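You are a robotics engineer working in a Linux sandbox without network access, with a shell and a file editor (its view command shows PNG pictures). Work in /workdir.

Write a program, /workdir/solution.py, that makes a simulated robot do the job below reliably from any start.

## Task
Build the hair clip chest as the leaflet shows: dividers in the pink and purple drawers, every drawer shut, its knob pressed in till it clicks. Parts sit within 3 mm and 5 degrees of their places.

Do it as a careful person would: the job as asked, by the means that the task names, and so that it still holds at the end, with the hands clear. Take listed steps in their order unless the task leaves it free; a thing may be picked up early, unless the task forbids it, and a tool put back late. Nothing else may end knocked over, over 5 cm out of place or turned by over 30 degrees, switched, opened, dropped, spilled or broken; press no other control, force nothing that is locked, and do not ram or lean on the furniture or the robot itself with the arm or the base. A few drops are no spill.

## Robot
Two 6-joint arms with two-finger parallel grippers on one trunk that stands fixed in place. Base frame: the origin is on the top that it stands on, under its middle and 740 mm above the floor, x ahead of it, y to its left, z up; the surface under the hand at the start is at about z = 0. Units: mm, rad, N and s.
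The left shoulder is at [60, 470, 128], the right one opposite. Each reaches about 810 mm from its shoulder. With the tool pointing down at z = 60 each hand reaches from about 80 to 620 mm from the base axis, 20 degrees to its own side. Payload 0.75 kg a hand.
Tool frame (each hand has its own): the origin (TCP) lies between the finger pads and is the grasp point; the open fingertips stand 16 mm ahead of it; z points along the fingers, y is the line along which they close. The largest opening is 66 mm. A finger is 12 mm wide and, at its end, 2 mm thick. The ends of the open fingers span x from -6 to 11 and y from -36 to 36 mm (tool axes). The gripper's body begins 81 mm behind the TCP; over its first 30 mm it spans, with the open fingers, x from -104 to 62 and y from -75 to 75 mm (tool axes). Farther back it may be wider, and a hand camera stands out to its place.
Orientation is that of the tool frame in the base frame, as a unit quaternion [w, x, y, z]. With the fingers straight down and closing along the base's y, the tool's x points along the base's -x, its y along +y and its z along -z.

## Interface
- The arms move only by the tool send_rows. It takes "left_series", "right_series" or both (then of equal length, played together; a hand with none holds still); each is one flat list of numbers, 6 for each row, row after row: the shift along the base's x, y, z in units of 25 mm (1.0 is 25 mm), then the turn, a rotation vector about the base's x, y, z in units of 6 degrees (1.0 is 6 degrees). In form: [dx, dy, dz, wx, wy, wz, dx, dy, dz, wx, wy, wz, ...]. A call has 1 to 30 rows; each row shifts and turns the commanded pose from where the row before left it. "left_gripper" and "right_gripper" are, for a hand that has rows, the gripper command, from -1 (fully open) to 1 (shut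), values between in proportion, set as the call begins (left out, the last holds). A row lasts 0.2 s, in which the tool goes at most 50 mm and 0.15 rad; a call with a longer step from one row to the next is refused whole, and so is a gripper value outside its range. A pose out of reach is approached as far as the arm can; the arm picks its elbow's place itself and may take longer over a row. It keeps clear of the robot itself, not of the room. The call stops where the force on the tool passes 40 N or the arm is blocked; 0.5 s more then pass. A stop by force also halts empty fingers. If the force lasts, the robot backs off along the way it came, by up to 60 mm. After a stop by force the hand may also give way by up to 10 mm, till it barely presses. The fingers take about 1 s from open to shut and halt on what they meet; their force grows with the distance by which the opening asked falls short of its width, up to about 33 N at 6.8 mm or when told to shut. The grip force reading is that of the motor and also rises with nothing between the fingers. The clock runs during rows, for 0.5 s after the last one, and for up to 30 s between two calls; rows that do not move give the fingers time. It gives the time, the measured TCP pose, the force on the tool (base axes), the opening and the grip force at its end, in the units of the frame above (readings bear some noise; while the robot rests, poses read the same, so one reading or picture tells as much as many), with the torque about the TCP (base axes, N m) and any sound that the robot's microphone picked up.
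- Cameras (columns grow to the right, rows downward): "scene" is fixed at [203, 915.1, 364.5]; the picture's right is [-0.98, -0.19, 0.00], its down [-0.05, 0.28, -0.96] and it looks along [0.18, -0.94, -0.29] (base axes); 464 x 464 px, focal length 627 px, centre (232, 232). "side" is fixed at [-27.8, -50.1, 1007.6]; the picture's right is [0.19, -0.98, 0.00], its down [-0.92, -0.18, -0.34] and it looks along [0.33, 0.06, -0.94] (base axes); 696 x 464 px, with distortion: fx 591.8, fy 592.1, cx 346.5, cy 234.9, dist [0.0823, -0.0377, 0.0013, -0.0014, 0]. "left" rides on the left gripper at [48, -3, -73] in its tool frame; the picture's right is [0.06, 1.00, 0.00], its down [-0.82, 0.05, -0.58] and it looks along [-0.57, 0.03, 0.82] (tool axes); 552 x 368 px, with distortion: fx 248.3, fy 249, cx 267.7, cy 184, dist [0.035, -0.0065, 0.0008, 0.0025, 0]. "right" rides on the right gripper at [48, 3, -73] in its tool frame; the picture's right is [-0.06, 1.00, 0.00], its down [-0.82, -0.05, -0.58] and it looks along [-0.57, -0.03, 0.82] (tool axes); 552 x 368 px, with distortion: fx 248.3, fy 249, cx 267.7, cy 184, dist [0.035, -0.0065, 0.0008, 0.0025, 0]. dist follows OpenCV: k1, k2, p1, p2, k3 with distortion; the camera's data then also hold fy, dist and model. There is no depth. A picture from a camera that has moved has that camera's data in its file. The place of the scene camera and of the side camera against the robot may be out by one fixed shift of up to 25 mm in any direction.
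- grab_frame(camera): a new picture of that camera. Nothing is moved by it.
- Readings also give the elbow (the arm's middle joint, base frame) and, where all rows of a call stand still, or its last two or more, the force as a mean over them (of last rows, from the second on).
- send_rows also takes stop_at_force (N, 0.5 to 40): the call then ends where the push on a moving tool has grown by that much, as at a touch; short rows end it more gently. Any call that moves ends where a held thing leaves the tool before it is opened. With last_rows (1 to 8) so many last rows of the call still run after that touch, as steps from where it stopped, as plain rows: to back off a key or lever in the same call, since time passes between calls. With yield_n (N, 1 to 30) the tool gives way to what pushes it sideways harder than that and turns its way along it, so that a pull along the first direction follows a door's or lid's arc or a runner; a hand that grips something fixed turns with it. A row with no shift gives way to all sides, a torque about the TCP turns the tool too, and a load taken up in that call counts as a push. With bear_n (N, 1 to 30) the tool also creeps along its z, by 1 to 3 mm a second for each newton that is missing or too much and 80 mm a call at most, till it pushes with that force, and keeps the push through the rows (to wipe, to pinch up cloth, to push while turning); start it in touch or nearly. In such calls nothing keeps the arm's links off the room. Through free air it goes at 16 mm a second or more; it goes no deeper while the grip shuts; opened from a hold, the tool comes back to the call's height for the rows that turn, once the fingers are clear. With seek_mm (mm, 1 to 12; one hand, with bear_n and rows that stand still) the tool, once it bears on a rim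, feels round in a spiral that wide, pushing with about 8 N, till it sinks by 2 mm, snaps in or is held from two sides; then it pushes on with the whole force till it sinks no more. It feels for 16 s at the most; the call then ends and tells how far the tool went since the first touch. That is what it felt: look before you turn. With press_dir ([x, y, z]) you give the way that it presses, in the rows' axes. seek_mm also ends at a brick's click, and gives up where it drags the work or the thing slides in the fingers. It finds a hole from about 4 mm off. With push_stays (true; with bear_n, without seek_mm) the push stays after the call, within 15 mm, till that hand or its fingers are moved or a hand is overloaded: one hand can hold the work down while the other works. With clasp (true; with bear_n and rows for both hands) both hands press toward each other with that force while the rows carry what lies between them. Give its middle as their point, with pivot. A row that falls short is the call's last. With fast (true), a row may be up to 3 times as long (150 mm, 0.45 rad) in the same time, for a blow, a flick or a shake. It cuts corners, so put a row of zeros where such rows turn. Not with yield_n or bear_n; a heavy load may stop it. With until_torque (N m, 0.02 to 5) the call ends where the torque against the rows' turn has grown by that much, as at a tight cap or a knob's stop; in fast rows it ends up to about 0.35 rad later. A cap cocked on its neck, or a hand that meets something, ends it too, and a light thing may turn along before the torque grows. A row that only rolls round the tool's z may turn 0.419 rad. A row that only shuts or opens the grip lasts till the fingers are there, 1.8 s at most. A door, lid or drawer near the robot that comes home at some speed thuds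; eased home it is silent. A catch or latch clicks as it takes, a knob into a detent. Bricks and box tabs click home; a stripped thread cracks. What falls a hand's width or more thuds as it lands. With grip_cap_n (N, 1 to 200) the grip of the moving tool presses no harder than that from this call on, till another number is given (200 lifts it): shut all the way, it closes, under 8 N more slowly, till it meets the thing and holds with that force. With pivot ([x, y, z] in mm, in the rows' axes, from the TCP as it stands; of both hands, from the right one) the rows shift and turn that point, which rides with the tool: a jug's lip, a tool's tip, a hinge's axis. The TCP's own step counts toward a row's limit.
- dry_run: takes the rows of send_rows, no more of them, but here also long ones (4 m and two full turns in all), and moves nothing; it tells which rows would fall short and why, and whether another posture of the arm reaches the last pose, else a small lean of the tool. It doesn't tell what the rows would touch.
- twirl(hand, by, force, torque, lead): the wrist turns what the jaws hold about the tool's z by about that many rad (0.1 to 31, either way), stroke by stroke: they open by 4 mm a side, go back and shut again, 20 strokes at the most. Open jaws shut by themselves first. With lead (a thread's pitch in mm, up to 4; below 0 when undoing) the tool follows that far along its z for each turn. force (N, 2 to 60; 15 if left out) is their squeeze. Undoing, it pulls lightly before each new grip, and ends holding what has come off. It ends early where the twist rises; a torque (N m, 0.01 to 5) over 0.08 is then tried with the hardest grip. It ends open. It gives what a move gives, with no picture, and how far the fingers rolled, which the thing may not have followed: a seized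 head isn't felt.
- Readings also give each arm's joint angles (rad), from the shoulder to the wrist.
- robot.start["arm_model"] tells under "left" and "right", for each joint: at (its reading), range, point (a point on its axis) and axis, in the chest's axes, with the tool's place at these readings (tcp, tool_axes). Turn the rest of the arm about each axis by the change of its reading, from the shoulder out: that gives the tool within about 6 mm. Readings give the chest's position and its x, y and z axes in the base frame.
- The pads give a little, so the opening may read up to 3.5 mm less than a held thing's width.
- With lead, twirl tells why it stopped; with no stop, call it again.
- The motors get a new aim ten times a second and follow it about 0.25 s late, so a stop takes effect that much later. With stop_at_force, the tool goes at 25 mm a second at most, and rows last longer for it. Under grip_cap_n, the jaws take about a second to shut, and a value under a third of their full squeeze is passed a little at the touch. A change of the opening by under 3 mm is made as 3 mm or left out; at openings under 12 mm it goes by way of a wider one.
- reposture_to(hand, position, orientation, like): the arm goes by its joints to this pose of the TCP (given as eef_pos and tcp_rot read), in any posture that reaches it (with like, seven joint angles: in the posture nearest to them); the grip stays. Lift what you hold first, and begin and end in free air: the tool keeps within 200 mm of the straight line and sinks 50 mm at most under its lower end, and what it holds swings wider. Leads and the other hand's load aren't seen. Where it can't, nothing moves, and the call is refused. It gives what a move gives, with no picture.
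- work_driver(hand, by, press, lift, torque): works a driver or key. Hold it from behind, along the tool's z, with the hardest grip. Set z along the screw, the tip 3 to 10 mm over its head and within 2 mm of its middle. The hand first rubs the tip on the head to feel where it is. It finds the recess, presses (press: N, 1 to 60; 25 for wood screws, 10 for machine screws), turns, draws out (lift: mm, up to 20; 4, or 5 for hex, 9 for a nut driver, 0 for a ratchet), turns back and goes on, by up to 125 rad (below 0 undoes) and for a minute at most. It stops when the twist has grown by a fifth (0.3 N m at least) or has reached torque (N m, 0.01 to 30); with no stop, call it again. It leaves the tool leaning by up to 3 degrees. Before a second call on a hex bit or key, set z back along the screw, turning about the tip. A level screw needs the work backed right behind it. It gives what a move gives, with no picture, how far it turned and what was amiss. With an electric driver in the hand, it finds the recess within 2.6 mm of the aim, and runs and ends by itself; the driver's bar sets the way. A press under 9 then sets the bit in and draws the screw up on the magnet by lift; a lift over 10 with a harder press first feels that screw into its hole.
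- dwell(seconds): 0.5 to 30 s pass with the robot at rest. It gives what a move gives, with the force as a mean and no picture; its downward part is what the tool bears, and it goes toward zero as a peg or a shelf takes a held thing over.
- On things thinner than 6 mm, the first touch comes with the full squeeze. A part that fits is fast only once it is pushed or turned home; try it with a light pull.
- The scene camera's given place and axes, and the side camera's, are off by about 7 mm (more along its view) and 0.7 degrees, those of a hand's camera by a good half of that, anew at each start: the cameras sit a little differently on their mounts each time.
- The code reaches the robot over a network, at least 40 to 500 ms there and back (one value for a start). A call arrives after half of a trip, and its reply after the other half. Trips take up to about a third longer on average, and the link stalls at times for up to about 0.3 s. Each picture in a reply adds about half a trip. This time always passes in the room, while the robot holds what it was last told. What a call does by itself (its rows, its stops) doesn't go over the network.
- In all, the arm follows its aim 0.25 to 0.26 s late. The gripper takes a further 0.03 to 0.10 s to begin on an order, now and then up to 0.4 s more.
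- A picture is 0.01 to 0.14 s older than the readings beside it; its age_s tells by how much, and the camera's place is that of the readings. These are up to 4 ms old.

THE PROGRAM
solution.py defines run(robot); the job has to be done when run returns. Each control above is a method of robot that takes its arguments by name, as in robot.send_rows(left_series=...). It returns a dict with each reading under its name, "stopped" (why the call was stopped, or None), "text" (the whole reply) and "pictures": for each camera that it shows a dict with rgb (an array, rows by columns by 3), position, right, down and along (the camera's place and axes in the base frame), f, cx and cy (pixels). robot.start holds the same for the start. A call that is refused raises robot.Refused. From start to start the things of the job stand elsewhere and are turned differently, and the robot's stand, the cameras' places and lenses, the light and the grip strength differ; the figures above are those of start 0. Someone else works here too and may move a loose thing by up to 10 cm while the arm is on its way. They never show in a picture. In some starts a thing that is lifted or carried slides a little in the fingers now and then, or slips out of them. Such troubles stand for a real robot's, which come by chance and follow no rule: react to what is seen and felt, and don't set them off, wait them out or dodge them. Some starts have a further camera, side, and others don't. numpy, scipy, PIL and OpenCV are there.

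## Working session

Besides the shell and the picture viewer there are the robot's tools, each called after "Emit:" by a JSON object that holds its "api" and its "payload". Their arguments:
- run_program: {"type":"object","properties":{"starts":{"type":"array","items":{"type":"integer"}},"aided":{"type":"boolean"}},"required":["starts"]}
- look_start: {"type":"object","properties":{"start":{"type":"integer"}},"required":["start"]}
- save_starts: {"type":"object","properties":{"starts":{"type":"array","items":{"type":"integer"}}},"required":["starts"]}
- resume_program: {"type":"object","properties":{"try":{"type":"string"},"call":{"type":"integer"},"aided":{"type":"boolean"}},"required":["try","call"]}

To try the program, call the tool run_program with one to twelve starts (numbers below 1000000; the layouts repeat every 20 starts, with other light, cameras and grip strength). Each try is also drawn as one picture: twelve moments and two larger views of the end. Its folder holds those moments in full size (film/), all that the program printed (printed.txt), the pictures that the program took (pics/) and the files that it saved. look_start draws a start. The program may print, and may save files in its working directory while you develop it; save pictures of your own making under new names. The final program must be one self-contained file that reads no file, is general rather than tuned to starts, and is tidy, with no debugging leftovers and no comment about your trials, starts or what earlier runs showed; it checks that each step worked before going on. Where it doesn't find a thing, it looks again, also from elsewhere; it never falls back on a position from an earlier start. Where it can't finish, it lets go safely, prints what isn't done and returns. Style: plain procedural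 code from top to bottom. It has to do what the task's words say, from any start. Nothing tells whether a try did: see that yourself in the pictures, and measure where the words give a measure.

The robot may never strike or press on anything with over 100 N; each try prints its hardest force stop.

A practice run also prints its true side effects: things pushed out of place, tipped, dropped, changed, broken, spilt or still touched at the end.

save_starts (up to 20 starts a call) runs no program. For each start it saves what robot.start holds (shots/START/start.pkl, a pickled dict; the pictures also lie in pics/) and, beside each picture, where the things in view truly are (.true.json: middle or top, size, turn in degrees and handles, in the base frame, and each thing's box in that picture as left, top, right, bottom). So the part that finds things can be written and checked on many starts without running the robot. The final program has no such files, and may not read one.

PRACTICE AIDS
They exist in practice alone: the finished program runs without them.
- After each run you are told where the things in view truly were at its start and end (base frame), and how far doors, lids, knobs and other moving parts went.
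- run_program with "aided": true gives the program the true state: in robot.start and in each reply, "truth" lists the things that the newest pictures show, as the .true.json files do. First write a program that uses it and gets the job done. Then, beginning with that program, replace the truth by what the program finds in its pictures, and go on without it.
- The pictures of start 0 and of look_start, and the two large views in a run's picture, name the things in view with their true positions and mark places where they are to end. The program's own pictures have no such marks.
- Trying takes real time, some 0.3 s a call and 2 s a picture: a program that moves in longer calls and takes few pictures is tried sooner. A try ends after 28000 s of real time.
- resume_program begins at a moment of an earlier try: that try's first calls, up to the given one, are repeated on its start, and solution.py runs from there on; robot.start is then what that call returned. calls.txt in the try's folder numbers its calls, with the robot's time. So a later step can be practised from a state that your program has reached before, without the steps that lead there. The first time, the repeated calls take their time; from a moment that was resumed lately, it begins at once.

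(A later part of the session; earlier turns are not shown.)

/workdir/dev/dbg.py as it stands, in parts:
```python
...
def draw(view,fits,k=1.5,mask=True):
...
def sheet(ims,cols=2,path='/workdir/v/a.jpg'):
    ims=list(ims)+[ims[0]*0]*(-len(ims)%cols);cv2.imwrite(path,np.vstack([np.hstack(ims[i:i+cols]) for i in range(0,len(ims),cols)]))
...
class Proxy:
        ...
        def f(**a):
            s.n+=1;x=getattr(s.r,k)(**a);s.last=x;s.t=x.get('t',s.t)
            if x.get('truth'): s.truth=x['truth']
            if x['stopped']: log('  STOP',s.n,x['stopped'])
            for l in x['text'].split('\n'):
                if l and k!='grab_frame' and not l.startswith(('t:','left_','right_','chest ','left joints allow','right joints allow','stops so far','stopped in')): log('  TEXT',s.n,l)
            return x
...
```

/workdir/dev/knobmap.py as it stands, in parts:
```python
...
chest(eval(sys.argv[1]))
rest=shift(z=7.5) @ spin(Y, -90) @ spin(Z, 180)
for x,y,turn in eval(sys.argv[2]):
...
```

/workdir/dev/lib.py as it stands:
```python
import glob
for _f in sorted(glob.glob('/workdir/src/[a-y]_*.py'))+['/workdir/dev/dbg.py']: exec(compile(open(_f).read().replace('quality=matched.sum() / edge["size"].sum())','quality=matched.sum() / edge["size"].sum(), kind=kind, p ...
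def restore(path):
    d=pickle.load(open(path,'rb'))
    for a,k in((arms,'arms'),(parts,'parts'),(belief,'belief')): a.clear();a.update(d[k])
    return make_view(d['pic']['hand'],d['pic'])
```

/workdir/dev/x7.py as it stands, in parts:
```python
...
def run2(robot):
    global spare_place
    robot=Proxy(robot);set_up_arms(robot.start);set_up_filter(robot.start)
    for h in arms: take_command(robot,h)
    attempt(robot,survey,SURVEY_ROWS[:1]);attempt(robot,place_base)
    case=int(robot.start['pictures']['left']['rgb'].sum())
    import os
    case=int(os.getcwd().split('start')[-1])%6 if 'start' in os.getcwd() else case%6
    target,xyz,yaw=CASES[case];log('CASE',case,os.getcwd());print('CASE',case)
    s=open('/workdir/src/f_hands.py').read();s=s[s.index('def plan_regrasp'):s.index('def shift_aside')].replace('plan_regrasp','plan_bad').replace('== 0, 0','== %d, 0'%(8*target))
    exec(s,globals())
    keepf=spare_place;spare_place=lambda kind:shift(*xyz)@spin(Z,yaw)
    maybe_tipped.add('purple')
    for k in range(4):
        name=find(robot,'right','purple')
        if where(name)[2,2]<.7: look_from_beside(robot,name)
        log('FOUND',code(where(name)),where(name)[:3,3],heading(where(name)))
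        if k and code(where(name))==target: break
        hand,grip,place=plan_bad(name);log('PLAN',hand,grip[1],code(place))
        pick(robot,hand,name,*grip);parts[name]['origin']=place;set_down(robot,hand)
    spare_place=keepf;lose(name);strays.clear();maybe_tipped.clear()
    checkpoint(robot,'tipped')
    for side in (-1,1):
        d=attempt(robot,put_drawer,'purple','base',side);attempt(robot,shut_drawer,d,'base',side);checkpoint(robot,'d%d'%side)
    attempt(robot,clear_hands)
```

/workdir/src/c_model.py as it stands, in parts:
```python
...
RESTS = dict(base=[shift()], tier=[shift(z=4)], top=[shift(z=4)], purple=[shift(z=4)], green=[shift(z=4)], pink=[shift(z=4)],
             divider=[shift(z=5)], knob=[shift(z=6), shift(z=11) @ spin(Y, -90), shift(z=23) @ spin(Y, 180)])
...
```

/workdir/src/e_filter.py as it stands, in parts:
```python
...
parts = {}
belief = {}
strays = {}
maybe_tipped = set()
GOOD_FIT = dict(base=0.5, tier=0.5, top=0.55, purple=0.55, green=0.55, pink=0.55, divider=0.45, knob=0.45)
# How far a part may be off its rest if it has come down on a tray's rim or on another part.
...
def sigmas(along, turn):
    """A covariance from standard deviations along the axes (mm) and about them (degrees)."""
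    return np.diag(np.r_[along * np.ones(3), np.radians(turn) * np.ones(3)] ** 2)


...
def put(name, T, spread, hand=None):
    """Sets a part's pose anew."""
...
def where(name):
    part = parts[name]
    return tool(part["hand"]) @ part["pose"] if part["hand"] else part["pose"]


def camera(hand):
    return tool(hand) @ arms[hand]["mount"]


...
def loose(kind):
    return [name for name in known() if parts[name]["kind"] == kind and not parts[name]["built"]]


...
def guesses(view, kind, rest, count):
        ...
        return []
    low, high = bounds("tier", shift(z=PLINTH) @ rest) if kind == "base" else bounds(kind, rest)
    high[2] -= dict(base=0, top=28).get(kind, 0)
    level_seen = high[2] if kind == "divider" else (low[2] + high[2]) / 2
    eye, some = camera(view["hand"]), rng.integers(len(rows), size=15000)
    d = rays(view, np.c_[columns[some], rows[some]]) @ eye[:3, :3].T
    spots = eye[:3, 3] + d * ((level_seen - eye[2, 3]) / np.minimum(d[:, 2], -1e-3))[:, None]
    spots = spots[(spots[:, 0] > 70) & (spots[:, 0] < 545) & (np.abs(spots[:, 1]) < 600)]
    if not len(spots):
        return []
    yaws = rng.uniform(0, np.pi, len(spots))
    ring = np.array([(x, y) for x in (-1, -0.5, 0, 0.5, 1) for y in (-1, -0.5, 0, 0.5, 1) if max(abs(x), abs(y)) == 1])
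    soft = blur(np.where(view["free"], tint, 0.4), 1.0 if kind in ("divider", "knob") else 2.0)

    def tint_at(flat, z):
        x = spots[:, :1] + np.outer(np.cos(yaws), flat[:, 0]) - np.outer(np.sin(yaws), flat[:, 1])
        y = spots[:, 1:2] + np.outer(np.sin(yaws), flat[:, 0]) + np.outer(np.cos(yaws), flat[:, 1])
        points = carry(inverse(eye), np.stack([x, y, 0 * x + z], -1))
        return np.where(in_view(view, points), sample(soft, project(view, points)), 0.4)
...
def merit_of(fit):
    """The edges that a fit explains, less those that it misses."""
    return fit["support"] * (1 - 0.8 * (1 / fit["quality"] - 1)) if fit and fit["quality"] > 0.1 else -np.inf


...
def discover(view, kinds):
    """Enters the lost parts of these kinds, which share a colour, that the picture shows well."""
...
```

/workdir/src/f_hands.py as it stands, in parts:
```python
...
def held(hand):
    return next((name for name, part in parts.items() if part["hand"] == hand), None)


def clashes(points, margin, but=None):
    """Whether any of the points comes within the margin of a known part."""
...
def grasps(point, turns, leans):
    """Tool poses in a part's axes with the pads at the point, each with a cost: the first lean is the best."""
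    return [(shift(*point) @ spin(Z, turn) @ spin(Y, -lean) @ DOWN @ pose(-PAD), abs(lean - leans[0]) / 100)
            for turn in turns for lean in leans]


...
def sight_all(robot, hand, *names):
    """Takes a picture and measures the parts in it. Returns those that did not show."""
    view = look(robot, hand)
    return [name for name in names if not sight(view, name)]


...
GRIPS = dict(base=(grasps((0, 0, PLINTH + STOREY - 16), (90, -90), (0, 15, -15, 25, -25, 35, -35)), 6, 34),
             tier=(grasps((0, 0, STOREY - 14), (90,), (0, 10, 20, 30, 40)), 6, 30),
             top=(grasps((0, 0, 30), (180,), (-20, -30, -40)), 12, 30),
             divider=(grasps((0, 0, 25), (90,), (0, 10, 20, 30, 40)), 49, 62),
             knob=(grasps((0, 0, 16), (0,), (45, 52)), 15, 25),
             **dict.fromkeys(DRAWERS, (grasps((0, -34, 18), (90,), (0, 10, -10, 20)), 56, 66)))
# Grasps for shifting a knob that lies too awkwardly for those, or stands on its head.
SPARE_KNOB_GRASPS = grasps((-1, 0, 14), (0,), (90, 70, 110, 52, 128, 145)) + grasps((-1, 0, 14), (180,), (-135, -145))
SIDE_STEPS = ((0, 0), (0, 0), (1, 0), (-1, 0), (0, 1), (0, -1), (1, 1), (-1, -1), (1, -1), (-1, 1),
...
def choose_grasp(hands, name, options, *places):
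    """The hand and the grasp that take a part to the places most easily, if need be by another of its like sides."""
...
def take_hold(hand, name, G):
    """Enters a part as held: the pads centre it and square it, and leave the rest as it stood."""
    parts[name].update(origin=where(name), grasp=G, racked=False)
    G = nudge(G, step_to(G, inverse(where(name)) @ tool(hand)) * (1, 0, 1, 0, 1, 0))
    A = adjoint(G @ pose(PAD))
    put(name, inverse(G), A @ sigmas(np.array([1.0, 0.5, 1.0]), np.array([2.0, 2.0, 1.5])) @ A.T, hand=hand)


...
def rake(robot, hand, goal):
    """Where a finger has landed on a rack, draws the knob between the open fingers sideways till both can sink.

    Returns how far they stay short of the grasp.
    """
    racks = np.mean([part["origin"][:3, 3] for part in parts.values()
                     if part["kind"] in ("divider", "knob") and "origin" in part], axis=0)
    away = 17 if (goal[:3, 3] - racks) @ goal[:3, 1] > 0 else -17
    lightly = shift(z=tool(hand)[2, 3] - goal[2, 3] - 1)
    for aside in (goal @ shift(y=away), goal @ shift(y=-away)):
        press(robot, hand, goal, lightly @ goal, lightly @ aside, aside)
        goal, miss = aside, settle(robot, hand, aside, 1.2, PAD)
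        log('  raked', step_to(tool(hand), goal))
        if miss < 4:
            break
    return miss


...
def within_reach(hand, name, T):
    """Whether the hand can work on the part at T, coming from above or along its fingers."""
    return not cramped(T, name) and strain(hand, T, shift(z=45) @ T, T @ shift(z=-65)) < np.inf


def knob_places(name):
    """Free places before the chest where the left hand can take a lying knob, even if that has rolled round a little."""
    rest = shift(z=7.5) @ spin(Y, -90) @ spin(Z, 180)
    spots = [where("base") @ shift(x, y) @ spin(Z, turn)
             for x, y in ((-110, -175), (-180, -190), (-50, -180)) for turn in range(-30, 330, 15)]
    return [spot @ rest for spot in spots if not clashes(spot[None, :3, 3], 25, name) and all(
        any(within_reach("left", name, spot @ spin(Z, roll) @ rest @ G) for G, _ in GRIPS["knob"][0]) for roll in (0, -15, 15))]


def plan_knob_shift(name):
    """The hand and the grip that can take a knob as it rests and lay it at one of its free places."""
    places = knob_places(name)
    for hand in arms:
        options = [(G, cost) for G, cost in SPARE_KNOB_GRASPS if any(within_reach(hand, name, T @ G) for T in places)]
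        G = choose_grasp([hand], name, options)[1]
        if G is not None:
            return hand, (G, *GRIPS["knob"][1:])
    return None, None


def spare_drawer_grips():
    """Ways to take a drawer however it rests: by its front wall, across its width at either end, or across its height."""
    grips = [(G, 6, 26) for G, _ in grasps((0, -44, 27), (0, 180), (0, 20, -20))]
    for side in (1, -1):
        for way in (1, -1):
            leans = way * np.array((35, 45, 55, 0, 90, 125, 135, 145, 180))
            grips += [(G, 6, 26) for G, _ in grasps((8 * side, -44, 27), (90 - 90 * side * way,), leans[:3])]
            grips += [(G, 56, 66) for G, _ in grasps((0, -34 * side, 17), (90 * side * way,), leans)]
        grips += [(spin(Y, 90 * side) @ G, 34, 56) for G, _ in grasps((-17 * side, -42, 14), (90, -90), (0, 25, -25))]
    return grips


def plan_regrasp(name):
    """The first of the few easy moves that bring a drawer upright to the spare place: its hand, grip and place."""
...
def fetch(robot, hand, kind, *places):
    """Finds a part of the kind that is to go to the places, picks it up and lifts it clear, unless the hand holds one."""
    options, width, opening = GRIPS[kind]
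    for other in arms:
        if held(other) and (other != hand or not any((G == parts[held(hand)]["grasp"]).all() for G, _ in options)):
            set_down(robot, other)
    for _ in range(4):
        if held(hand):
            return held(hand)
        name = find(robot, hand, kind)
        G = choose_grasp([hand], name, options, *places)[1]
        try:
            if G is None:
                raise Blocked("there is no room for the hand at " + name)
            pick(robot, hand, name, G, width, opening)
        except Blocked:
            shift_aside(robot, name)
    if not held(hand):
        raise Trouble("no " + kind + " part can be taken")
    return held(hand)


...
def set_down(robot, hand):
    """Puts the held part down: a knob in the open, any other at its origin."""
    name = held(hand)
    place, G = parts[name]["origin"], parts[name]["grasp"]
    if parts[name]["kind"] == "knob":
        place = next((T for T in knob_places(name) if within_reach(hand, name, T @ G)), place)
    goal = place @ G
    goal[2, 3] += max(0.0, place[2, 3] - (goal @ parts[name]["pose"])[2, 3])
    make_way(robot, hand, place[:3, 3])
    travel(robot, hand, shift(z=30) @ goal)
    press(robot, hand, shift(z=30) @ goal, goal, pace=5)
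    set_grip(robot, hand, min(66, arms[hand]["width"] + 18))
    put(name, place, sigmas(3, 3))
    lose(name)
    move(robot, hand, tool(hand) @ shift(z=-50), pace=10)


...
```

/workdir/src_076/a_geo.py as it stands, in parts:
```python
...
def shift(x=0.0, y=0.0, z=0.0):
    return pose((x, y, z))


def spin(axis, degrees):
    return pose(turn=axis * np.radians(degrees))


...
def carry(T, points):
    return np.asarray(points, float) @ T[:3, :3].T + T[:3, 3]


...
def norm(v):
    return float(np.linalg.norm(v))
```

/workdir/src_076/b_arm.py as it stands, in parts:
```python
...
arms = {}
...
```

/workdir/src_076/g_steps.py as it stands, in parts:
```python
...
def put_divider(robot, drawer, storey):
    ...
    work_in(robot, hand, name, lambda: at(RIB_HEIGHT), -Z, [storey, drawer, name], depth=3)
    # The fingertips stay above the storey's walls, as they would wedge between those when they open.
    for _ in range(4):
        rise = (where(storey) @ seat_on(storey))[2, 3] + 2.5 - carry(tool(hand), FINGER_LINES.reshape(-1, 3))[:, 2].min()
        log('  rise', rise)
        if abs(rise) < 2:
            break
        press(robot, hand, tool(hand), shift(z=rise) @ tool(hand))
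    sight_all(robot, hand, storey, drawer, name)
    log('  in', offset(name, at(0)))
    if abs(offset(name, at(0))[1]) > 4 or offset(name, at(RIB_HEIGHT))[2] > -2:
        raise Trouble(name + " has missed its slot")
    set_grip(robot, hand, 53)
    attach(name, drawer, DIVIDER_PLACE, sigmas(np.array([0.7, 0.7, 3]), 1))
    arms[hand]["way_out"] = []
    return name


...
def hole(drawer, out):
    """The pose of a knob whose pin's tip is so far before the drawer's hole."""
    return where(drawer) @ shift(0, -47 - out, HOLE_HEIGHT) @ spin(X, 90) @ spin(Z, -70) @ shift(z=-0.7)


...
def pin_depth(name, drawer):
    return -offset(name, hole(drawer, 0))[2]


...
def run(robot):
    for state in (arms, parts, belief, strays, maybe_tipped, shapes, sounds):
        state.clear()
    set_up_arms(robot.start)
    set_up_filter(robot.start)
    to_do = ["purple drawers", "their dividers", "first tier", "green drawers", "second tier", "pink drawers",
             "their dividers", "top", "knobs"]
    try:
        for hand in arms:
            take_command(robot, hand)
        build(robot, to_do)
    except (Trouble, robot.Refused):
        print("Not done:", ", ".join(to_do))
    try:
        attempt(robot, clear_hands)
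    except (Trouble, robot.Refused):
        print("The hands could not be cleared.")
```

```bash
cd /workdir; python3 - <<'EOF'
import re
p='src/f_hands.py';s=open(p).read()
a=s.index('def knob_places(name):');b=s.index('def spare_drawer_grips():')
s=s[:a]+'''def knob_places(name):
    """Free places before the chest for a lying knob, with costs, the best first.

    At no cost the left hand can take it from there for its drawer, even if it has rolled round a little.
    """
    places = []
    for x, y in ((-110, -175), (-180, -190), (-50, -180)):
        spot = where("base") @ shift(x, y, 7.5)
        if not clashes(spot[None, :3, 3], 25, name):
            ring = [spot @ spin(Z, turn) @ spin(Y, -90) @ spin(Z, 180) for turn in range(-30, 330, 15)]
            awkward = np.array([not any(within_reach("left", name, T @ G) for G, _ in GRIPS["knob"][0]) for T in ring])
            places += zip(ring, 2 * awkward + np.roll(awkward, 1) + np.roll(awkward, -1))
    return sorted(places, key=lambda place: place[1])


def knob_place(hand, name, G, places):
    """The first of the places, with its cost, where the hand can lay the knob down with the grasp."""
    return next(((T, cost) for T, cost in places if within_reach(hand, name, T @ G)), (parts[name].get("origin"), np.inf))


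def plan_knob_shift(name):
    """The hand and the grip that can take a knob as it rests, and lay it at the best of its free places."""
    places = knob_places(name)
    ways = [(knob_place(hand, name, G, places)[1], hand, G, cost) for hand in arms for G, cost in SPARE_KNOB_GRASPS]
    for most in (0, 4):
        for hand in arms:
            G = choose_grasp([hand], name, [way[2:] for way in ways if way[0] <= most and way[1] == hand])[1]
            if G is not None:
                return hand, (G, *GRIPS["knob"][1:])
    return None, None


'''+s[b:]
s=s.replace('''SPARE_KNOB_GRASPS = grasps((-1, 0, 14), (0,), (90, 70, 110, 52, 128, 145)) + grasps((-1, 0, 14), (180,), (-135, -145))''',
'''SPARE_KNOB_GRASPS = [(shift(-1, 0, 14) @ spin(X, askew) @ G, cost + abs(askew) / 50) for askew in (0, 35, -35)
                     for turn, way in ((0, 1), (180, -1))
                     for G, cost in grasps((0, 0, 0), (turn,), way * np.array((90, 70, 110, 52, 128, 140)))]''')
s=s.replace('''        place = next((T for T in knob_places(name) if within_reach(hand, name, T @ G)), place)''','''        place = knob_place(hand, name, G, knob_places(name))[0]''')
open(p,'w').write(s)
EOF
cat > dev/headmap.py <<'EOF'
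src=open('/workdir/dev/knobmap.py').read()
exec(src[:src.index("rest=shift")])
import time
put('knob 6',shift(300,200,10),sigmas(1,1))
t=time.time();P=knob_places('knob 6');print(len(P),'%.1fs'%(time.time()-t),[(int(p[0,3]),int(p[1,3]),int(np.degrees(np.arctan2(p[1,2],p[0,2]))),int(c)) for p,c in P if c<2])
t=time.time();C={(h,k):knob_place(h,'knob 6',G,P) for h in arms for k,(G,_) in enumerate(SPARE_KNOB_GRASPS)};print('%.1fs'%(time.time()-t))
for h in arms: print(h,[C[h,k][1] for k in range(len(SPARE_KNOB_GRASPS))])
idx=lambda G:[k for k,(g,_) in enumerate(SPARE_KNOB_GRASPS) if g is G][0]
knob_places=lambda n:P
knob_place=lambda h,n,G,p:C[h,idx(G)]
def tryit(T,depth=0):
    put('knob 6',T,sigmas(1,1))
    if choose_grasp(['left'],'knob 6',GRIPS['knob'][0],hole('pink 1',0))[1] is not None: return 'G'
    if depth==3: return 'LOOP'
    h,g=plan_knob_shift('knob 6')
    return h[0]+str(idx(g[0]))+tryit(C[h,idx(g[0])][0],depth+1) if h else '--'
for p in eval(sys.argv[2]):
    t=time.time()
    print(p,tryit(shift(*p)@shift(z=20.2)@spin(Y,180)),'|',*[tryit(shift(*p)@spin(Z,a)@shift(z=7.5)@spin(Y,-90)) for a in range(0,360,30)],'%.0fs'%(time.time()-t),flush=True)
EOF
nproc
(python3 dev/headmap.py 'shift(345,4)@spin(Z,-89)' '[(225,-12,0),(250,30,0),(262,-20,0)]' > /tmp/h1.txt 2>&1 &
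python3 dev/headmap.py 'shift(333,-55)@spin(Z,-106)' '[(225,-12,0),(320,240,4),(200,-120,0)]' > /tmp/h2.txt 2>&1 ; wait); cat /tmp/h1.txt /tmp/h2.txt
```

```text
2
72 0.2s [(168, 110, 61, 0), (168, 110, 76, 0), (168, 110, 45, 0), (151, 180, 61, 0), (151, 180, 76, 0), (151, 180, 15, 0), (151, 180, 31, 0), (151, 180, 45, 0), (164, 50, 76, 0), (168, 110, 91, 1), (168, 110, 121, 1), (168, 110, 136, 1), (168, 110, 31, 1), (151, 180, 91, 1), (151, 180, -89, 1), (151, 180, -74, 1), (151, 180, 0, 1), (164, 50, 61, 1), (164, 50, 91, 1), (164, 50, 121, 1), (164, 50, 136, 1)]
2.2s
left [np.int64(0), np.int64(0), np.int64(0), np.int64(0), np.int64(0), inf, np.int64(0), np.int64(0), np.int64(0), np.int64(0), np.int64(0), inf, np.int64(0), np.int64(0), np.int64(0), np.int64(0), np.int64(0), inf, np.int64(0), np.int64(0), np.int64(0), np.int64(0), np.int64(0), inf, np.int64(0), np.int64(0), np.int64(0), np.int64(0), np.int64(0), inf, np.int64(0), np.int64(0), np.int64(0), np.int64(0), np.int64(0), inf]
right [np.int64(0), np.int64(1), np.int64(0), np.int64(1), np.int64(0), inf, np.int64(1), np.int64(1), np.int64(0), np.int64(1), np.int64(0), inf, np.int64(1), np.int64(1), np.int64(0), np.int64(3), np.int64(0), inf, np.int64(1), np.int64(1), np.int64(0), np.int64(1), np.int64(0), inf, np.int64(0), np.int64(3), np.int64(0), np.int64(4), np.int64(0), inf, np.int64(0), np.int64(3), np.int64(0), np.int64(1), np.int64(0), inf]
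(225, -12, 0) -- | l0G l9G l21G r15l0G -- l32G l8G l20G -- r22G G l9G 0s
(250, 30, 0) -- | G l13G l15G -- l34G l10G l10G l22G l22G -- l27G G 0s
(262, -20, 0) -- | G G l15G -- -- l34G l10G l22G l22G -- l27G G 0s
72 0.3s [(195, 98, 44, 0), (195, 98, 59, 0), (195, 98, 74, 0), (195, 98, 149, 0), (195, 98, 28, 0), (199, 170, 44, 0), (199, 170, 59, 0), (199, 170, 74, 0), (199, 170, 89, 0), (199, 170, 149, 0), (199, 170, 164, 0), (199, 170, 179, 0), (199, 170, -166, 0), (199, 170, -151, 0), (199, 170, -136, 0), (199, 170, -121, 0), (199, 170, -106, 0), (199, 170, -1, 0), (199, 170, 14, 0), (199, 170, 28, 0), (173, 42, 59, 0), (173, 42, 74, 0), (195, 98, 89, 1), (195, 98, 134, 1), (195, 98, 164, 1), (195, 98, 14, 1), (199, 170, 104, 1), (199, 170, 134, 1), (199, 170, -91, 1), (199, 170, -16, 1), (173, 42, 44, 1), (173, 42, 89, 1), (173, 42, 119, 1), (173, 42, 134, 1)]
2.3s
left [np.int64(0), np.int64(0), np.int64(0), np.int64(0), np.int64(0), inf, np.int64(0), np.int64(0), np.int64(0), np.int64(0), np.int64(0), inf, np.int64(0), np.int64(0), np.int64(0), np.int64(0), np.int64(0), inf, np.int64(0), np.int64(0), np.int64(0), np.int64(0), np.int64(0), inf, np.int64(0), np.int64(0), np.int64(0), np.int64(0), np.int64(0), inf, np.int64(0), np.int64(0), np.int64(0), np.int64(0), np.int64(0), inf]
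right [np.int64(0), np.int64(0), np.int64(0), np.int64(0), np.int64(0), inf, np.int64(1), np.int64(0), np.int64(0), np.int64(0), np.int64(0), inf, np.int64(0), np.int64(1), np.int64(0), np.int64(0), np.int64(0), inf, np.int64(0), np.int64(1), np.int64(0), np.int64(0), np.int64(0), inf, np.int64(0), np.int64(0), np.int64(0), np.int64(0), np.int64(0), inf, np.int64(0), np.int64(0), np.int64(0), np.int64(0), np.int64(0), inf]
(225, -12, 0) -- | l1G l13G -- l34G l32G l34G l10G l20G -- l27G G l9G 0s
(320, 240, 4) -- | G G G G G G G G G G G G 0s
(200, -120, 0) -- | l13G l21G r12G l34G l34G l10G l22G l16G r20G r22G l25G l1G 1s
```

```bash
cd /workdir; python3 - <<'EOF'
p='src/f_hands.py';s=open(p).read()
s=s.replace('''            places += zip(ring, 2 * awkward + np.roll(awkward, 1) + np.roll(awkward, -1))
''','''            costs = 2 * awkward + np.roll(awkward, 1) + np.roll(awkward, -1)
            places += [(T @ tilt, cost) for tilt in (shift(), PIN_UP) for T, cost in zip(ring, costs)]
''')
s=s.replace('(90, 70, 110, 52, 128, 140)))]','''(90, 70, 110, 52, 128, 143)))]
# How a lying knob may be tipped about the rim of its head, and still fall back when it is let go.
PIN_UP = shift(7.5, 0, 19) @ spin(Y, 18) @ shift(-7.5, 0, -19)''')
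open(p,'w').write(s)
EOF
sed -i 's/print(h,\[C\[h,k\]\[1\] for/print(h,[float(C[h,k][1]) for/; s/^t=time.time();P=knob_places(.knob 6.);print(len(P).*$/P=knob_places("knob 6");print([(p[2,2].round(2),p[2,3].round(1)) for p,c in P[:6]])/' dev/headmap.py
(python3 dev/headmap.py 'shift(345,4)@spin(Z,-89)' '[(225,-12,0),(250,30,0),(262,-20,0),(270,100,0),(180,60,0)]' > /tmp/h1.txt 2>&1 &
python3 dev/headmap.py 'shift(333,-55)@spin(Z,-106)' '[(225,-12,0),(320,240,4),(200,-120,0),(400,200,0),(250,300,0)]' > /tmp/h2.txt 2>&1 ; wait); cat /tmp/h1.txt /tmp/h2.txt
```

```text
[(np.float64(0.0), np.float64(7.5)), (np.float64(0.0), np.float64(7.5)), (np.float64(0.0), np.float64(7.5)), (np.float64(-0.31), np.float64(13.0)), (np.float64(-0.31), np.float64(13.0)), (np.float64(-0.31), np.float64(13.0))]
2.9s
left [0.0, 0.0, 0.0, 0.0, 0.0, 0.0, 0.0, 0.0, 0.0, 0.0, 0.0, 0.0, 0.0, 0.0, 0.0, 0.0, 0.0, 0.0, 0.0, 0.0, 0.0, 0.0, 0.0, inf, 0.0, 0.0, 0.0, 0.0, 0.0, 0.0, 0.0, 0.0, 0.0, 0.0, 0.0, inf]
right [0.0, 1.0, 0.0, 1.0, 0.0, 0.0, 1.0, 1.0, 0.0, 1.0, 0.0, 0.0, 1.0, 1.0, 0.0, 3.0, 0.0, 0.0, 1.0, 1.0, 0.0, 1.0, 0.0, inf, 0.0, 3.0, 0.0, 4.0, 0.0, 0.0, 0.0, 1.0, 0.0, 1.0, 0.0, inf]
(225, -12, 0) l5l0G | l0G l9G l21G r15l0G -- l32G l8G l20G -- r22l0G G l9G 1s
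(250, 30, 0) l5l0G | G l13G l15G -- l34G l10l0G l10l0G l22l0G l22l0G -- l27G G 1s
(262, -20, 0) l5l0G | G G l15G -- -- l34G l10l0G l22l0G l22l0G -- l27G G 1s
(270, 100, 0) l5l0G | G l15G l34G l10l0G l34G l10l0G l22l0G l22l0G G G l27G G 1s
(180, 60, 0) l5l0G | l6G l7G l6G l0G l8G l6G l6G l4G G G G G 1s
[(np.float64(0.0), np.float64(7.5)), (np.float64(0.0), np.float64(7.5)), (np.float64(0.0), np.float64(7.5)), (np.float64(0.0), np.float64(7.5)), (np.float64(0.0), np.float64(7.5)), (np.float64(-0.31), np.float64(13.0))]
3.0s
left [0.0, 0.0, 0.0, 0.0, 0.0, 0.0, 0.0, 0.0, 0.0, 0.0, 0.0, 0.0, 0.0, 0.0, 0.0, 0.0, 0.0, 0.0, 0.0, 0.0, 0.0, 0.0, 0.0, inf, 0.0, 0.0, 0.0, 0.0, 0.0, 0.0, 0.0, 0.0, 0.0, 0.0, 0.0, inf]
right [0.0, 0.0, 0.0, 0.0, 0.0, 0.0, 0.0, 0.0, 0.0, 0.0, 0.0, 0.0, 0.0, 1.0, 0.0, 0.0, 0.0, 0.0, 0.0, 0.0, 0.0, 0.0, 0.0, inf, 0.0, 0.0, 0.0, 0.0, 0.0, 0.0, 0.0, 0.0, 0.0, 0.0, 0.0, inf]
(225, -12, 0) l5l0G | l1G l13G -- l34G l32G l34G l10G l20G -- l27G G l9G 0s
(320, 240, 4) l5l0G | G G G G G G G G G G G G 0s
(200, -120, 0) l5l0G | l13G l21G r12l0G l34G l34G l10G l22G l16G r20G r22G l25G l1G 1s
(400, 200, 0) l11l0G | G G l0G l0G l0G l0G G G G G G l6G 1s
(250, 300, 0) l5l0G | G G G G G G G G G G G G 0s
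```

```bash
cd /workdir; python3 - <<'EOF'
p='src/g_steps.py';s=open(p).read()
s=s.replace('''        sight_all(robot, hand, storey, drawer, name)
        log('  unclicked', pin_depth(name, drawer))
        if pin_depth(name, drawer) < 1.8:
''','''        unseen = sight_all(robot, hand, storey, drawer, name)
        log('  unclicked', pin_depth(name, drawer), unseen)
        if name in unseen or pin_depth(name, drawer) < 1.8:
''')
open(p,'w').write(s)
p='src/f_hands.py';s=open(p).read()
s=s.replace('''        if held(other) and (other != hand or not any((G == parts[held(hand)]["grasp"]).all() for G, _ in options)):
            set_down(robot, other)
''','''        name = held(other)
        ready = name and other == hand and any((G == parts[name]["grasp"]).all() for G, _ in options)
        if name and (not ready or (kind == "knob" and sight_all(robot, hand, name))):
            set_down(robot, other)
''')
s=s.replace('''"""Finds a part of the kind that is to go to the places, picks it up and lifts it clear, unless the hand holds one."""''','''"""Finds a part of the kind that is to go to the places and picks it up, unless the hand holds one as it should."""''')
open(p,'w').write(s)
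EOF
ls -d runs/*/ | wc -l; for d in runs/0[3-7]*; do n=$(ls $d/*.pkl 2>/dev/null | wc -l); [ $n -gt 50 ] && echo -n "$(basename $d):$n:$(grep -c 'knob . s-1' $d/out.txt) "; done; df -h /workdir | tail -1
```

```text
260
032_start17:115:28 035_start21:109:6 035_start22:51:6 035_start23:129:32 035_start31:88:6 035_start37:52:6 036_start21:162:26 036_start22:159:26 036_start23:151:26 036_start31:104:6 036_start34:154:26 036_start37:170:26 037_start40:94:6 037_start44:163:26 037_start47:152:26 037_start48:98:6 037_start49:214:51 037_start50:167:26 037_start51:163:26 037_start53:156:26 037_start56:200:33 037_start57:165:26 041_start61:168:16 041_start62:153:12 041_start63:153:12 041_start65:156:12 041_start66:153:12 041_start68:107:6 041_start69:158:12 041_start72:150:12 041_start74:156:12 041_start75:166:17 041_start78:181:12 041_start79:153:12 042_start80:153:12 042_start81:154:12 042_start84:152:12 042_start87:152:12 042_start89:163:14 042_start90:115:6 042_start91:181:12 042_start93:158:12 042_start95:182:16 042_start96:152:12 042_start97:152:13 042_start98:156:12 046_start100:150:12 046_start101:161:14 046_start102:156:12 046_start103:152:12 046_start105:150:12 046_start106:154:12 046_start108:153:12 046_start109:166:14 046_start110:154:13 046_start112:156:12 046_start115:163:14 046_start117:158:13 049_start0:58:6 049_start2:61:6 049_start3:66:6 049_start4:62:6 050_start0:91:6 056_start0:60:6 056_start1:60:6 056_start3:70:6 056_start4:64:6 057_start2:65:6 057_start8:51:6 058_start144:154:12 058_start149:157:14 058_start150:163:13 058_start151:172:12 058_start153:149:12 058_start158:154:12 060_start164:57:6 064_start172:156:12 064_start173:161:12 064_start174:160:12 064_start175:170:17 064_start176:161:12 064_start177:163:13 064_start178:162:12 064_start179:162:12 064_start181:156:12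 064_start182:156:12 064_start184:159:12 064_start189:166:14 /dev/vda        252G   25G   57G  31% /
```

```bash
cd /workdir; cat > dev/headchk.py <<'EOF'
import os,sys,re,time
os.environ['OMP_NUM_THREADS']=os.environ['OPENBLAS_NUM_THREADS']='1'
exec(open('/workdir/dev/lib.py').read())
log=note=lambda *a:None
ALL=list(RESTS['knob'])
for d in sys.argv[1:]:
    ns=sorted({int(m) for m in re.findall(r'\[(\d+) .\] knob . s-1',open(d+'/out.txt').read())})
    row=[]
    for n in ns:
        res=[]
        for rests in (ALL[:2],ALL):
            try: v=restore('%s/%04d.pkl'%(d,n))
            except Exception as e: res=None;break
            for a in arms.values(): a.setdefault('barred',[])
            for k in loose('knob'): parts[k]['lost']=True
            RESTS['knob']=rests
            discover(v,['knob'])
            res.append(''.join(sorted('R' if where(k)[2,2]>.9 else 'H' if where(k)[2,2]<-.7 else 'L' for k in loose('knob'))))
        if res: row.append(res[0] if res[0]==res[1] else '**%d:%s>%s**'%(n,*res))
    print(os.path.basename(d),*row,flush=True)
EOF
(python3 dev/headchk.py runs/064_start1{72,73,74,75,76,77,78,79,81,82,84,89} > /tmp/h1.txt 2>&1 &
python3 dev/headchk.py runs/058_start1{44,49,50,51,53,58} runs/046_start1{00,01,02,03,05,06,08,09,10,12,15,17} > /tmp/h2.txt 2>&1 ; wait); cat /tmp/h1.txt /tmp/h2.txt
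```

```text
Still running in the background as job /tmp/bash_jobs.1000/af346666e497 (pid 28157).
```

```bash
cat /tmp/h1.txt /tmp/h2.txt
```

```text
064_start172 **6:LLLLLL>HHHHHH** **468:RRRRRR>HHHRRR** **503:RRRRR>HHHHR** **533:RRRR>HHHR** **573:RRR>HHR** **609:RR>HR** **640:R>H**
064_start173 **6:LLLLL>HHHHHH** **488:RRRRRR>HHRRRR** **526:RRRRR>HHRRR** **558:RRRR>HRRR** **590:RRR>HRR** **623:RR>HR** R
064_start174 **6:LLLLLL>HHHHHH** **519:RRRRR>HHHRR** **552:RRRRR>HHHRR** **583:RRRR>HHRR** **621:RRR>HHR** RR R
064_start175 **6:LLLLLL>HHHHHL** **457:RRRRR>HHHRR** **492:LRRRR>HHHLR** LL L **566:LRRR>HHLR** **602:LRR>HLR** **635:LR>HL** L **702:R>H** L
064_start176 **6:LLLL>HHHHHH** **519:RRRRR>HHHRR** **553:RRRRR>HHHHR** **585:RRRR>HHHH** **618:RRR>HHR** **652:RR>HR** **684:R>H**
064_start177 **6:LLLLL>HLLLLL** **8:RRRR>HHHHRR** **508:RRRRR>HRRRR** **541:RRRRR>HHRRR** **579:RRRR>HHRR** **611:RRR>HRR** RR R
064_start178 **6:LLLLL>HHHHHH** **521:RRRRR>HHHHR** **556:RRRRR>HHHHR** **590:RRRR>HHHH** **622:RRR>HHR** **651:RR>HH** **686:R>H**
064_start179 **6:LLLL>HHHHHH** **494:RRRRR>HHHRR** **529:RRRRR>HHHRR** **564:RRRR>HHHR** **599:RRR>HRR** **629:RR>HR** R
064_start181 **6:LLLLLL>HHHHHH** **465:RRRRR>HHHRR** **499:LRRRR>HHHLR** **534:LRRR>HHLR** LRR LR L
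064_start182 **6:LLLLL>HHHHHH** **452:RRRRR>HHHRR** **489:RRRRR>HHHRR** **527:RRRR>HHHR** **560:RRR>HHR** **594:RR>HR** R
064_start184 **6:LLL>HHHHHH** **510:RRRRR>HHHRR** **544:RRRRR>HHHRR** **580:RRRR>HRRR** **617:RRR>HRR** **654:RR>HR** R
064_start189 **6:LLLLLL>HHHHLL** **496:LRRR>HHHL** **527:LLRRR>HHLLR** **561:LLRR>HHLL** **594:LLR>HLL** LL **661:L>H** L L
058_start144 **6:LLLLL>HHHHHH** **505:RRRRR>HHHHR** **540:RRRRR>HHHHR** **574:RRRR>HHHR** **605:RRR>HHR** RR R
058_start149 **6:LLLLLL>HHHHHL** **456:LRRRR>HLRRR** **492:LLRRR>HHHLL** **526:LLRR>HHLL** **565:LLR>HLL** LL **630:L>H** L L
058_start150 **6:LLLLLL>HLLLLL** **8:RRRRRR>HHRRRR** **564:RRRRR>HHHHR** **600:RRRRR>HHHRR** **644:RRRR>HHHR** **677:RRR>HHR** **714:RR>HR** R
058_start151 **6:LLL>HHH** **8:RRRRR>HHRRRR** **583:RRRRRR>HHHHRR** **613:RRRR>HHHH** **646:RRRR>HHRR** **681:RRR>HHH** **717:RR>HR** **755:R>H**
058_start153 **6:LLLLL>HHHHHH** **437:RRRRR>HHHHR** **470:RRRRR>HHHRR** **501:RRRR>HHRR** **530:RRR>HRR** RR R
058_start158 **6:LLLLL>HHHHHH** **508:RRRRR>HHHRR** **537:RRRRR>HHHHR** **571:RRRR>HHHH** **604:RRR>HHR** **644:RR>HR** R
046_start100 **6:LLLLL>HHHHHH** **448:RRRRR>HHHRR** **481:RRRRR>HHHRR** **518:RRRR>HHRR** **549:RRR>HRR** **581:RR>HR** R
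046_start101 **6:LLLLL>HHHHHH** **468:RRRRR>HHHHH** **501:LRRRR>HHHLR** **533:LRRR>HHHL** **566:LRR>HLR** **600:LR>HL** L **662:L>H** L
046_start102 **6:LLLL>HHHHHH** **481:RRRRR>HHHRR** **518:RRRRR>HHRRR** **549:RRRR>HHHR** **581:RRR>HRR** **616:RR>HR** R
046_start103 **6:LLLLLL>HHHHHH** **488:RRRRR>HHHRR** **522:RRRRR>HHHRR** **551:RRRR>HHHR** **583:RRR>HRR** **617:RR>HR** R
046_start105 **6:LLLLL>HHHHHH** **464:RRRRR>HHHRR** **505:RRRRR>HHHRR** **541:RRRR>HHHR** **576:RRR>HHR** RR R
046_start106 **6:LLLLLL>HHHHHH** **476:RRRRRR>HHHRRR** **509:RRRRR>HHHHR** **543:RRRR>HHHH** **578:RRR>HHR** **609:RR>HH** **645:R>H**
046_start108 **6:LLLLL>HHHHHH** **499:RRRRRR>HHHRRR** **534:RRRRR>HHHHR** **566:RRRR>HHHR** **606:RRR>HRR** **643:RR>HR** R
046_start109 **6:LLLLL>HHHHLL** **504:LRRR>HHLR** **536:LLRRR>HHHLL** **578:LLRR>HHLL** **610:LLR>HLL** LL LL L L
```

```bash
kill -- -$(cat /tmp/bash_jobs.1000/af346666e497/pid) 2>/dev/null; cd /workdir; cat > dev/headchk2.py <<'EOF'
import os,sys,re,time
os.environ['OMP_NUM_THREADS']=os.environ['OPENBLAS_NUM_THREADS']='1'
exec(open('/workdir/dev/lib.py').read())
log=lambda *a:None
FITS=[]
def note(view,name,slack,fit): FITS.append((name,fit))
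ALL=list(RESTS['knob']);ims=[]
for spec in sys.argv[1:]:
    d,n=spec.split(':');n=int(n);d='runs/'+d
    for rests in (ALL[:2],ALL[2:]):
        v=restore('%s/%04d.pkl'%(d,n))
        for k in loose('knob'): parts[k]['lost']=True
        RESTS['knob']=rests;FITS.clear()
        discover(v,['knob'])
        print(spec,*['%s(%d,%d,%d) q%.2f m%.1f'%('R' if where(k)[2,2]>.9 else 'H' if where(k)[2,2]<-.7 else 'L',*carry(where(k),(0,0,14)),f['quality'],merit_of(f)) for k,f in FITS],flush=True)
        if FITS:
            c=FITS[0][1]['pixels'].mean(0) if rests is not None and len(ims)%2==0 else c
            im=draw(v,[f for _,f in FITS],4,False);x,y=np.clip((c*4).astype(int),200,(552*4-200,368*4-200));ims.append(im[y-200:y+200,x-200:x+200])
sheet(ims,4)
EOF
python3 dev/headchk2.py 064_start172:640 064_start176:585 064_start175:702 064_start189:661 058_start149:630 046_start101:662
```

```text
064_start172:640 R(308,271,19) q0.93 m8.8
064_start172:640 H(313,271,8) q0.95 m9.2
064_start176:585 R(283,272,19) q0.94 m8.7 R(283,232,19) q0.94 m8.6 R(321,231,19) q0.95 m7.9 R(321,271,19) q0.93 m6.9
064_start176:585 H(288,275,8) q0.95 m9.6 H(288,232,8) q0.96 m9.0 H(328,232,8) q0.93 m8.1 H(328,274,8) q0.89 m7.5
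064_start175:702 R(193,18,19) q0.86 m5.2
064_start175:702 H(197,19,8) q0.89 m5.6
064_start189:661 L(195,9,10) q0.80 m5.2
064_start189:661 H(196,11,8) q0.89 m5.3
058_start149:630 L(192,12,10) q0.70 m3.9
058_start149:630 H(193,14,8) q0.92 m5.9
046_start101:662 L(193,15,10) q0.79 m5.0
046_start101:662 H(194,16,8) q0.86 m5.0
```

View /workdir/v/a.jpg

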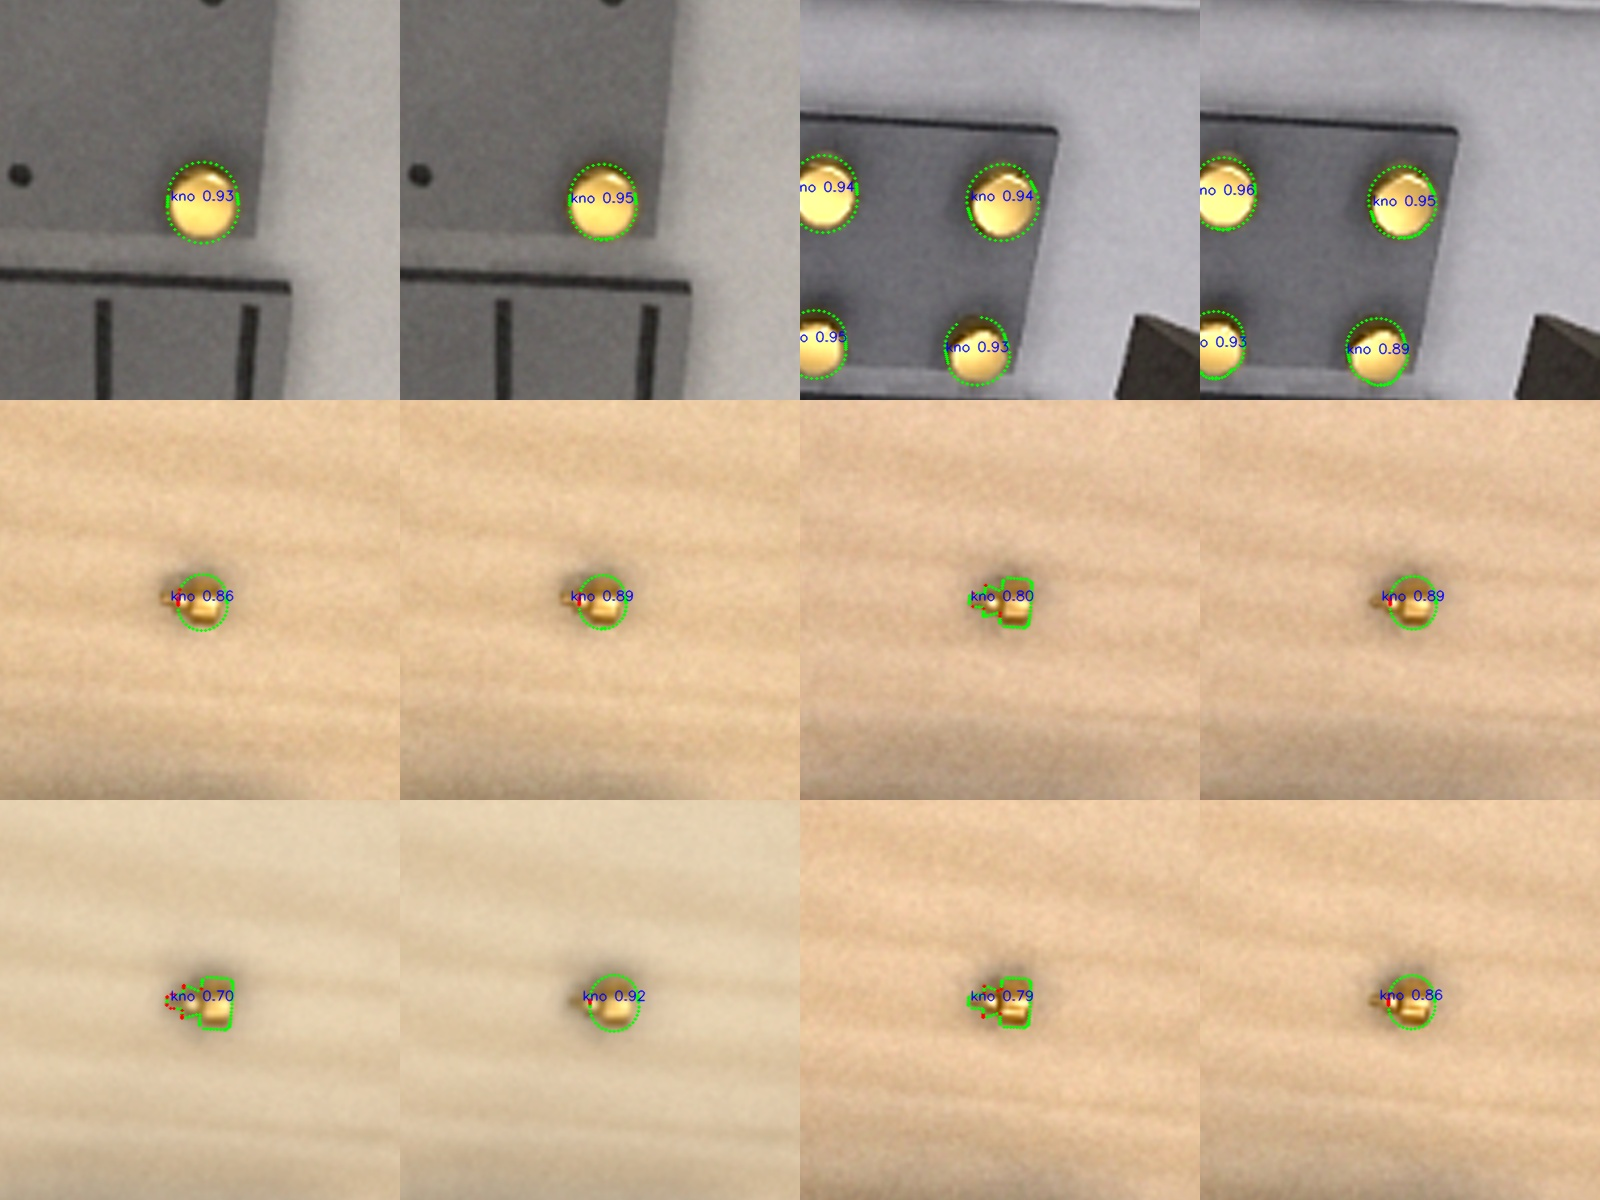

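```bash
cd /workdir; python3 - <<'EOF'
p='src/e_filter.py';s=open(p).read()
s=s.replace('''strays = {}
maybe_tipped''','''strays = {}
racks = {}
maybe_tipped''')
s=s.replace('''    if not len(spots):
        return []
    yaws''','''    # From above, a knob on its head looks like one in the rack, so it is looked for only well away from that.
    if kind == "knob" and rest[2, 2] < -0.9:
        spots = spots[np.linalg.norm(spots - racks[kind], axis=1) > 130] if kind in racks else []
    if not len(spots):
        return []
    yaws''')
open(p,'w').write(s)
p='src/f_hands.py';s=open(p).read()
s=s.replace('''    parts[name].update(origin=where(name), grasp=G, racked=False)
''','''    if parts[name]["racked"]:
        racks.setdefault(parts[name]["kind"], where(name)[:3, 3])
    parts[name].update(origin=where(name), grasp=G, racked=False)
''')
s=s.replace('''    racks = np.mean([part["origin"][:3, 3] for part in parts.values()
                     if part["kind"] in ("divider", "knob") and "origin" in part], axis=0)
    away = 17 if (goal[:3, 3] - racks) @ goal[:3, 1] > 0 else -17''','''    middle = np.mean([part["origin"][:3, 3] for part in parts.values()
                      if part["kind"] in ("divider", "knob") and "origin" in part], axis=0)
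    away = 17 if (goal[:3, 3] - middle) @ goal[:3, 1] > 0 else -17''')
open(p,'w').write(s)
p='src/g_steps.py';s=open(p).read()
s=s.replace('(arms, parts, belief, strays, maybe_tipped, shapes, sounds)','(arms, parts, belief, strays, racks, maybe_tipped, shapes, sounds)')
open(p,'w').write(s)
p='dev/headchk.py';s=open(p).read()
s=s.replace("            RESTS['knob']=rests\n","            RESTS['knob']=rests;racks.clear()\n            o=[p['origin'] for p in parts.values() if p['kind']=='knob' and 'origin' in p and p['origin'][2,2]>.9]\n            if o: racks['knob']=o[0][:3,3]\n")
s=s.replace("for n in ns:","for n in ns[1:]:").replace("row.append(res[0] if","row.append('%s@%d'%(res[0],camera(v['hand'])[2,3]) if").replace("'**%d:%s>%s**'%(n,*res)","'**%d:%s>%s@%d**'%(n,*res,camera(v['hand'])[2,3])")
open(p,'w').write(s)
EOF
grep '^==' runs/064_start172/out.txt | tail -9; cat dev/x12.py | head -60
(timeout 500 python3 dev/headchk.py runs/064_start1{75,81,89} runs/042_start{95,89} > /tmp/h1.txt 2>&1 &
timeout 500 python3 dev/headchk.py runs/058_start149 runs/046_start1{01,09,15} runs/041_start{61,75} > /tmp/h2.txt 2>&1 ; wait); cat /tmp/h1.txt /tmp/h2.txt
```

```text
== 26 put_on top at call 455 t=922 cpu=70
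== 27 check_on None at call 458 t=927 cpu=70
== 28 put_knob None at call 499 t=1015 cpu=73
== 29 put_knob None at call 529 t=1080 cpu=76
== 30 put_knob None at call 569 t=1162 cpu=79
== 31 put_knob None at call 605 t=1234 cpu=82
== 32 put_knob None at call 636 t=1301 cpu=85
== 33 put_knob None at call 664 t=1364 cpu=88
== 34 clear_hands None at call 669 t=1382 cpu=88
import re
def run(robot):
    s=robot.start
    set_up_arms(pickle.load(open('/workdir/shots/209/start.pkl','rb')));take_readings(s)
    here=read_pose(s,'right');C=np.array([60,-470,0.])
    def row(A,B): return list(np.r_[(B[:3,3]-A[:3,3])/25,np.degrees(turn_of(B@inverse(A)))/6])
    for bearing in (60,):
      out=carry(spin(Z,bearing),X)
      for z in (25,130):
        for lean in (-35,-15,0,20):
          res=[]
          for yaw in (0,90,-90,150):
            R=spin(Z,bearing)@spin(Y,-lean)@spin(Z,yaw)@DOWN
            Ts=[pose(C+out*r+z*Z)@R for r in np.arange(290,95,-7)]
            rows=row(here,shift(z=60)@Ts[0])+row(shift(z=60)@Ts[0],Ts[0])
            for A,B in zip(Ts,Ts[1:]): rows+=row(A,B)
            t=robot.dry_run(right_series=[float(v) for v in rows[:180]])['text']
            m=re.search(r'\(row (\d+): ([^;]*)',t)
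            if not m: res.append('%d ok'%yaw);continue
            k=int(m.group(1))-2;T=Ts[max(k,0)];P=carry(T,BODY);d=np.linalg.norm(P[:,:2]-C[:2],axis=1)
            mine=next((290-7*i for i,U in enumerate(Ts) if strain('right',U)==np.inf),0)
            res.append('%d: r%d body %d z%d mine %d %s'%(yaw,290-7*k,d.min(),P[d.argmin(),2],mine,m.group(2)[-12:]))
          print('z',z,'lean',lean,' | '.join(res))
064_start175 RRRRR@230 LRRRR@227 LL@324 L@224 LRRR@226 LRR@228 LR@227 L@223 **702:R>H@323** L@225
064_start181 RRRRR@236 LRRRR@233 LRRR@232 LRR@233 LR@232 L@230
064_start189 LRRR@235 LLRRR@230 LLRR@232 LLR@231 LL@227 **661:L>H@328** L@224 L@228
042_start95 RRRRR@234 LRRRR@230 LRRR@228 LRR@231 LR@231 L@224 L@222 L@223 L@224 L@223
042_start89 LRRRR@234 LLRRR@229 LLRR@230 LLR@232 LL@226 **679:R>H@329** L@233 L@225
058_start149 LRRRR@220 LLRRR@216 LLRR@214 LLR@216 LL@212 **630:L>H@312** L@211 L@212
046_start101 RRRRR@232 LRRRR@231 LRRR@229 LRR@231 LR@230 L@229 **662:L>H@329** L@225
046_start109 LRRR@233 LLRRR@229 LLRR@230 LLR@228 LL@227 LL@324 L@223 L@225
046_start115 RRRRR@238 LRRRR@235 LRRR@233 LRR@234 LR@236 L@231 **708:L>H@330** L@230
041_start61 RRRRR@235 LRRRR@226 LRRR@229 LRR@230 LR@229 L@225 L@329 L@229 L@328 L@226
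041_start75 RRRRR@227 LRRRR@227 LRRR@225 LRR@227 LR@227 L@220 L@209 L@209 L@208 L@209
```

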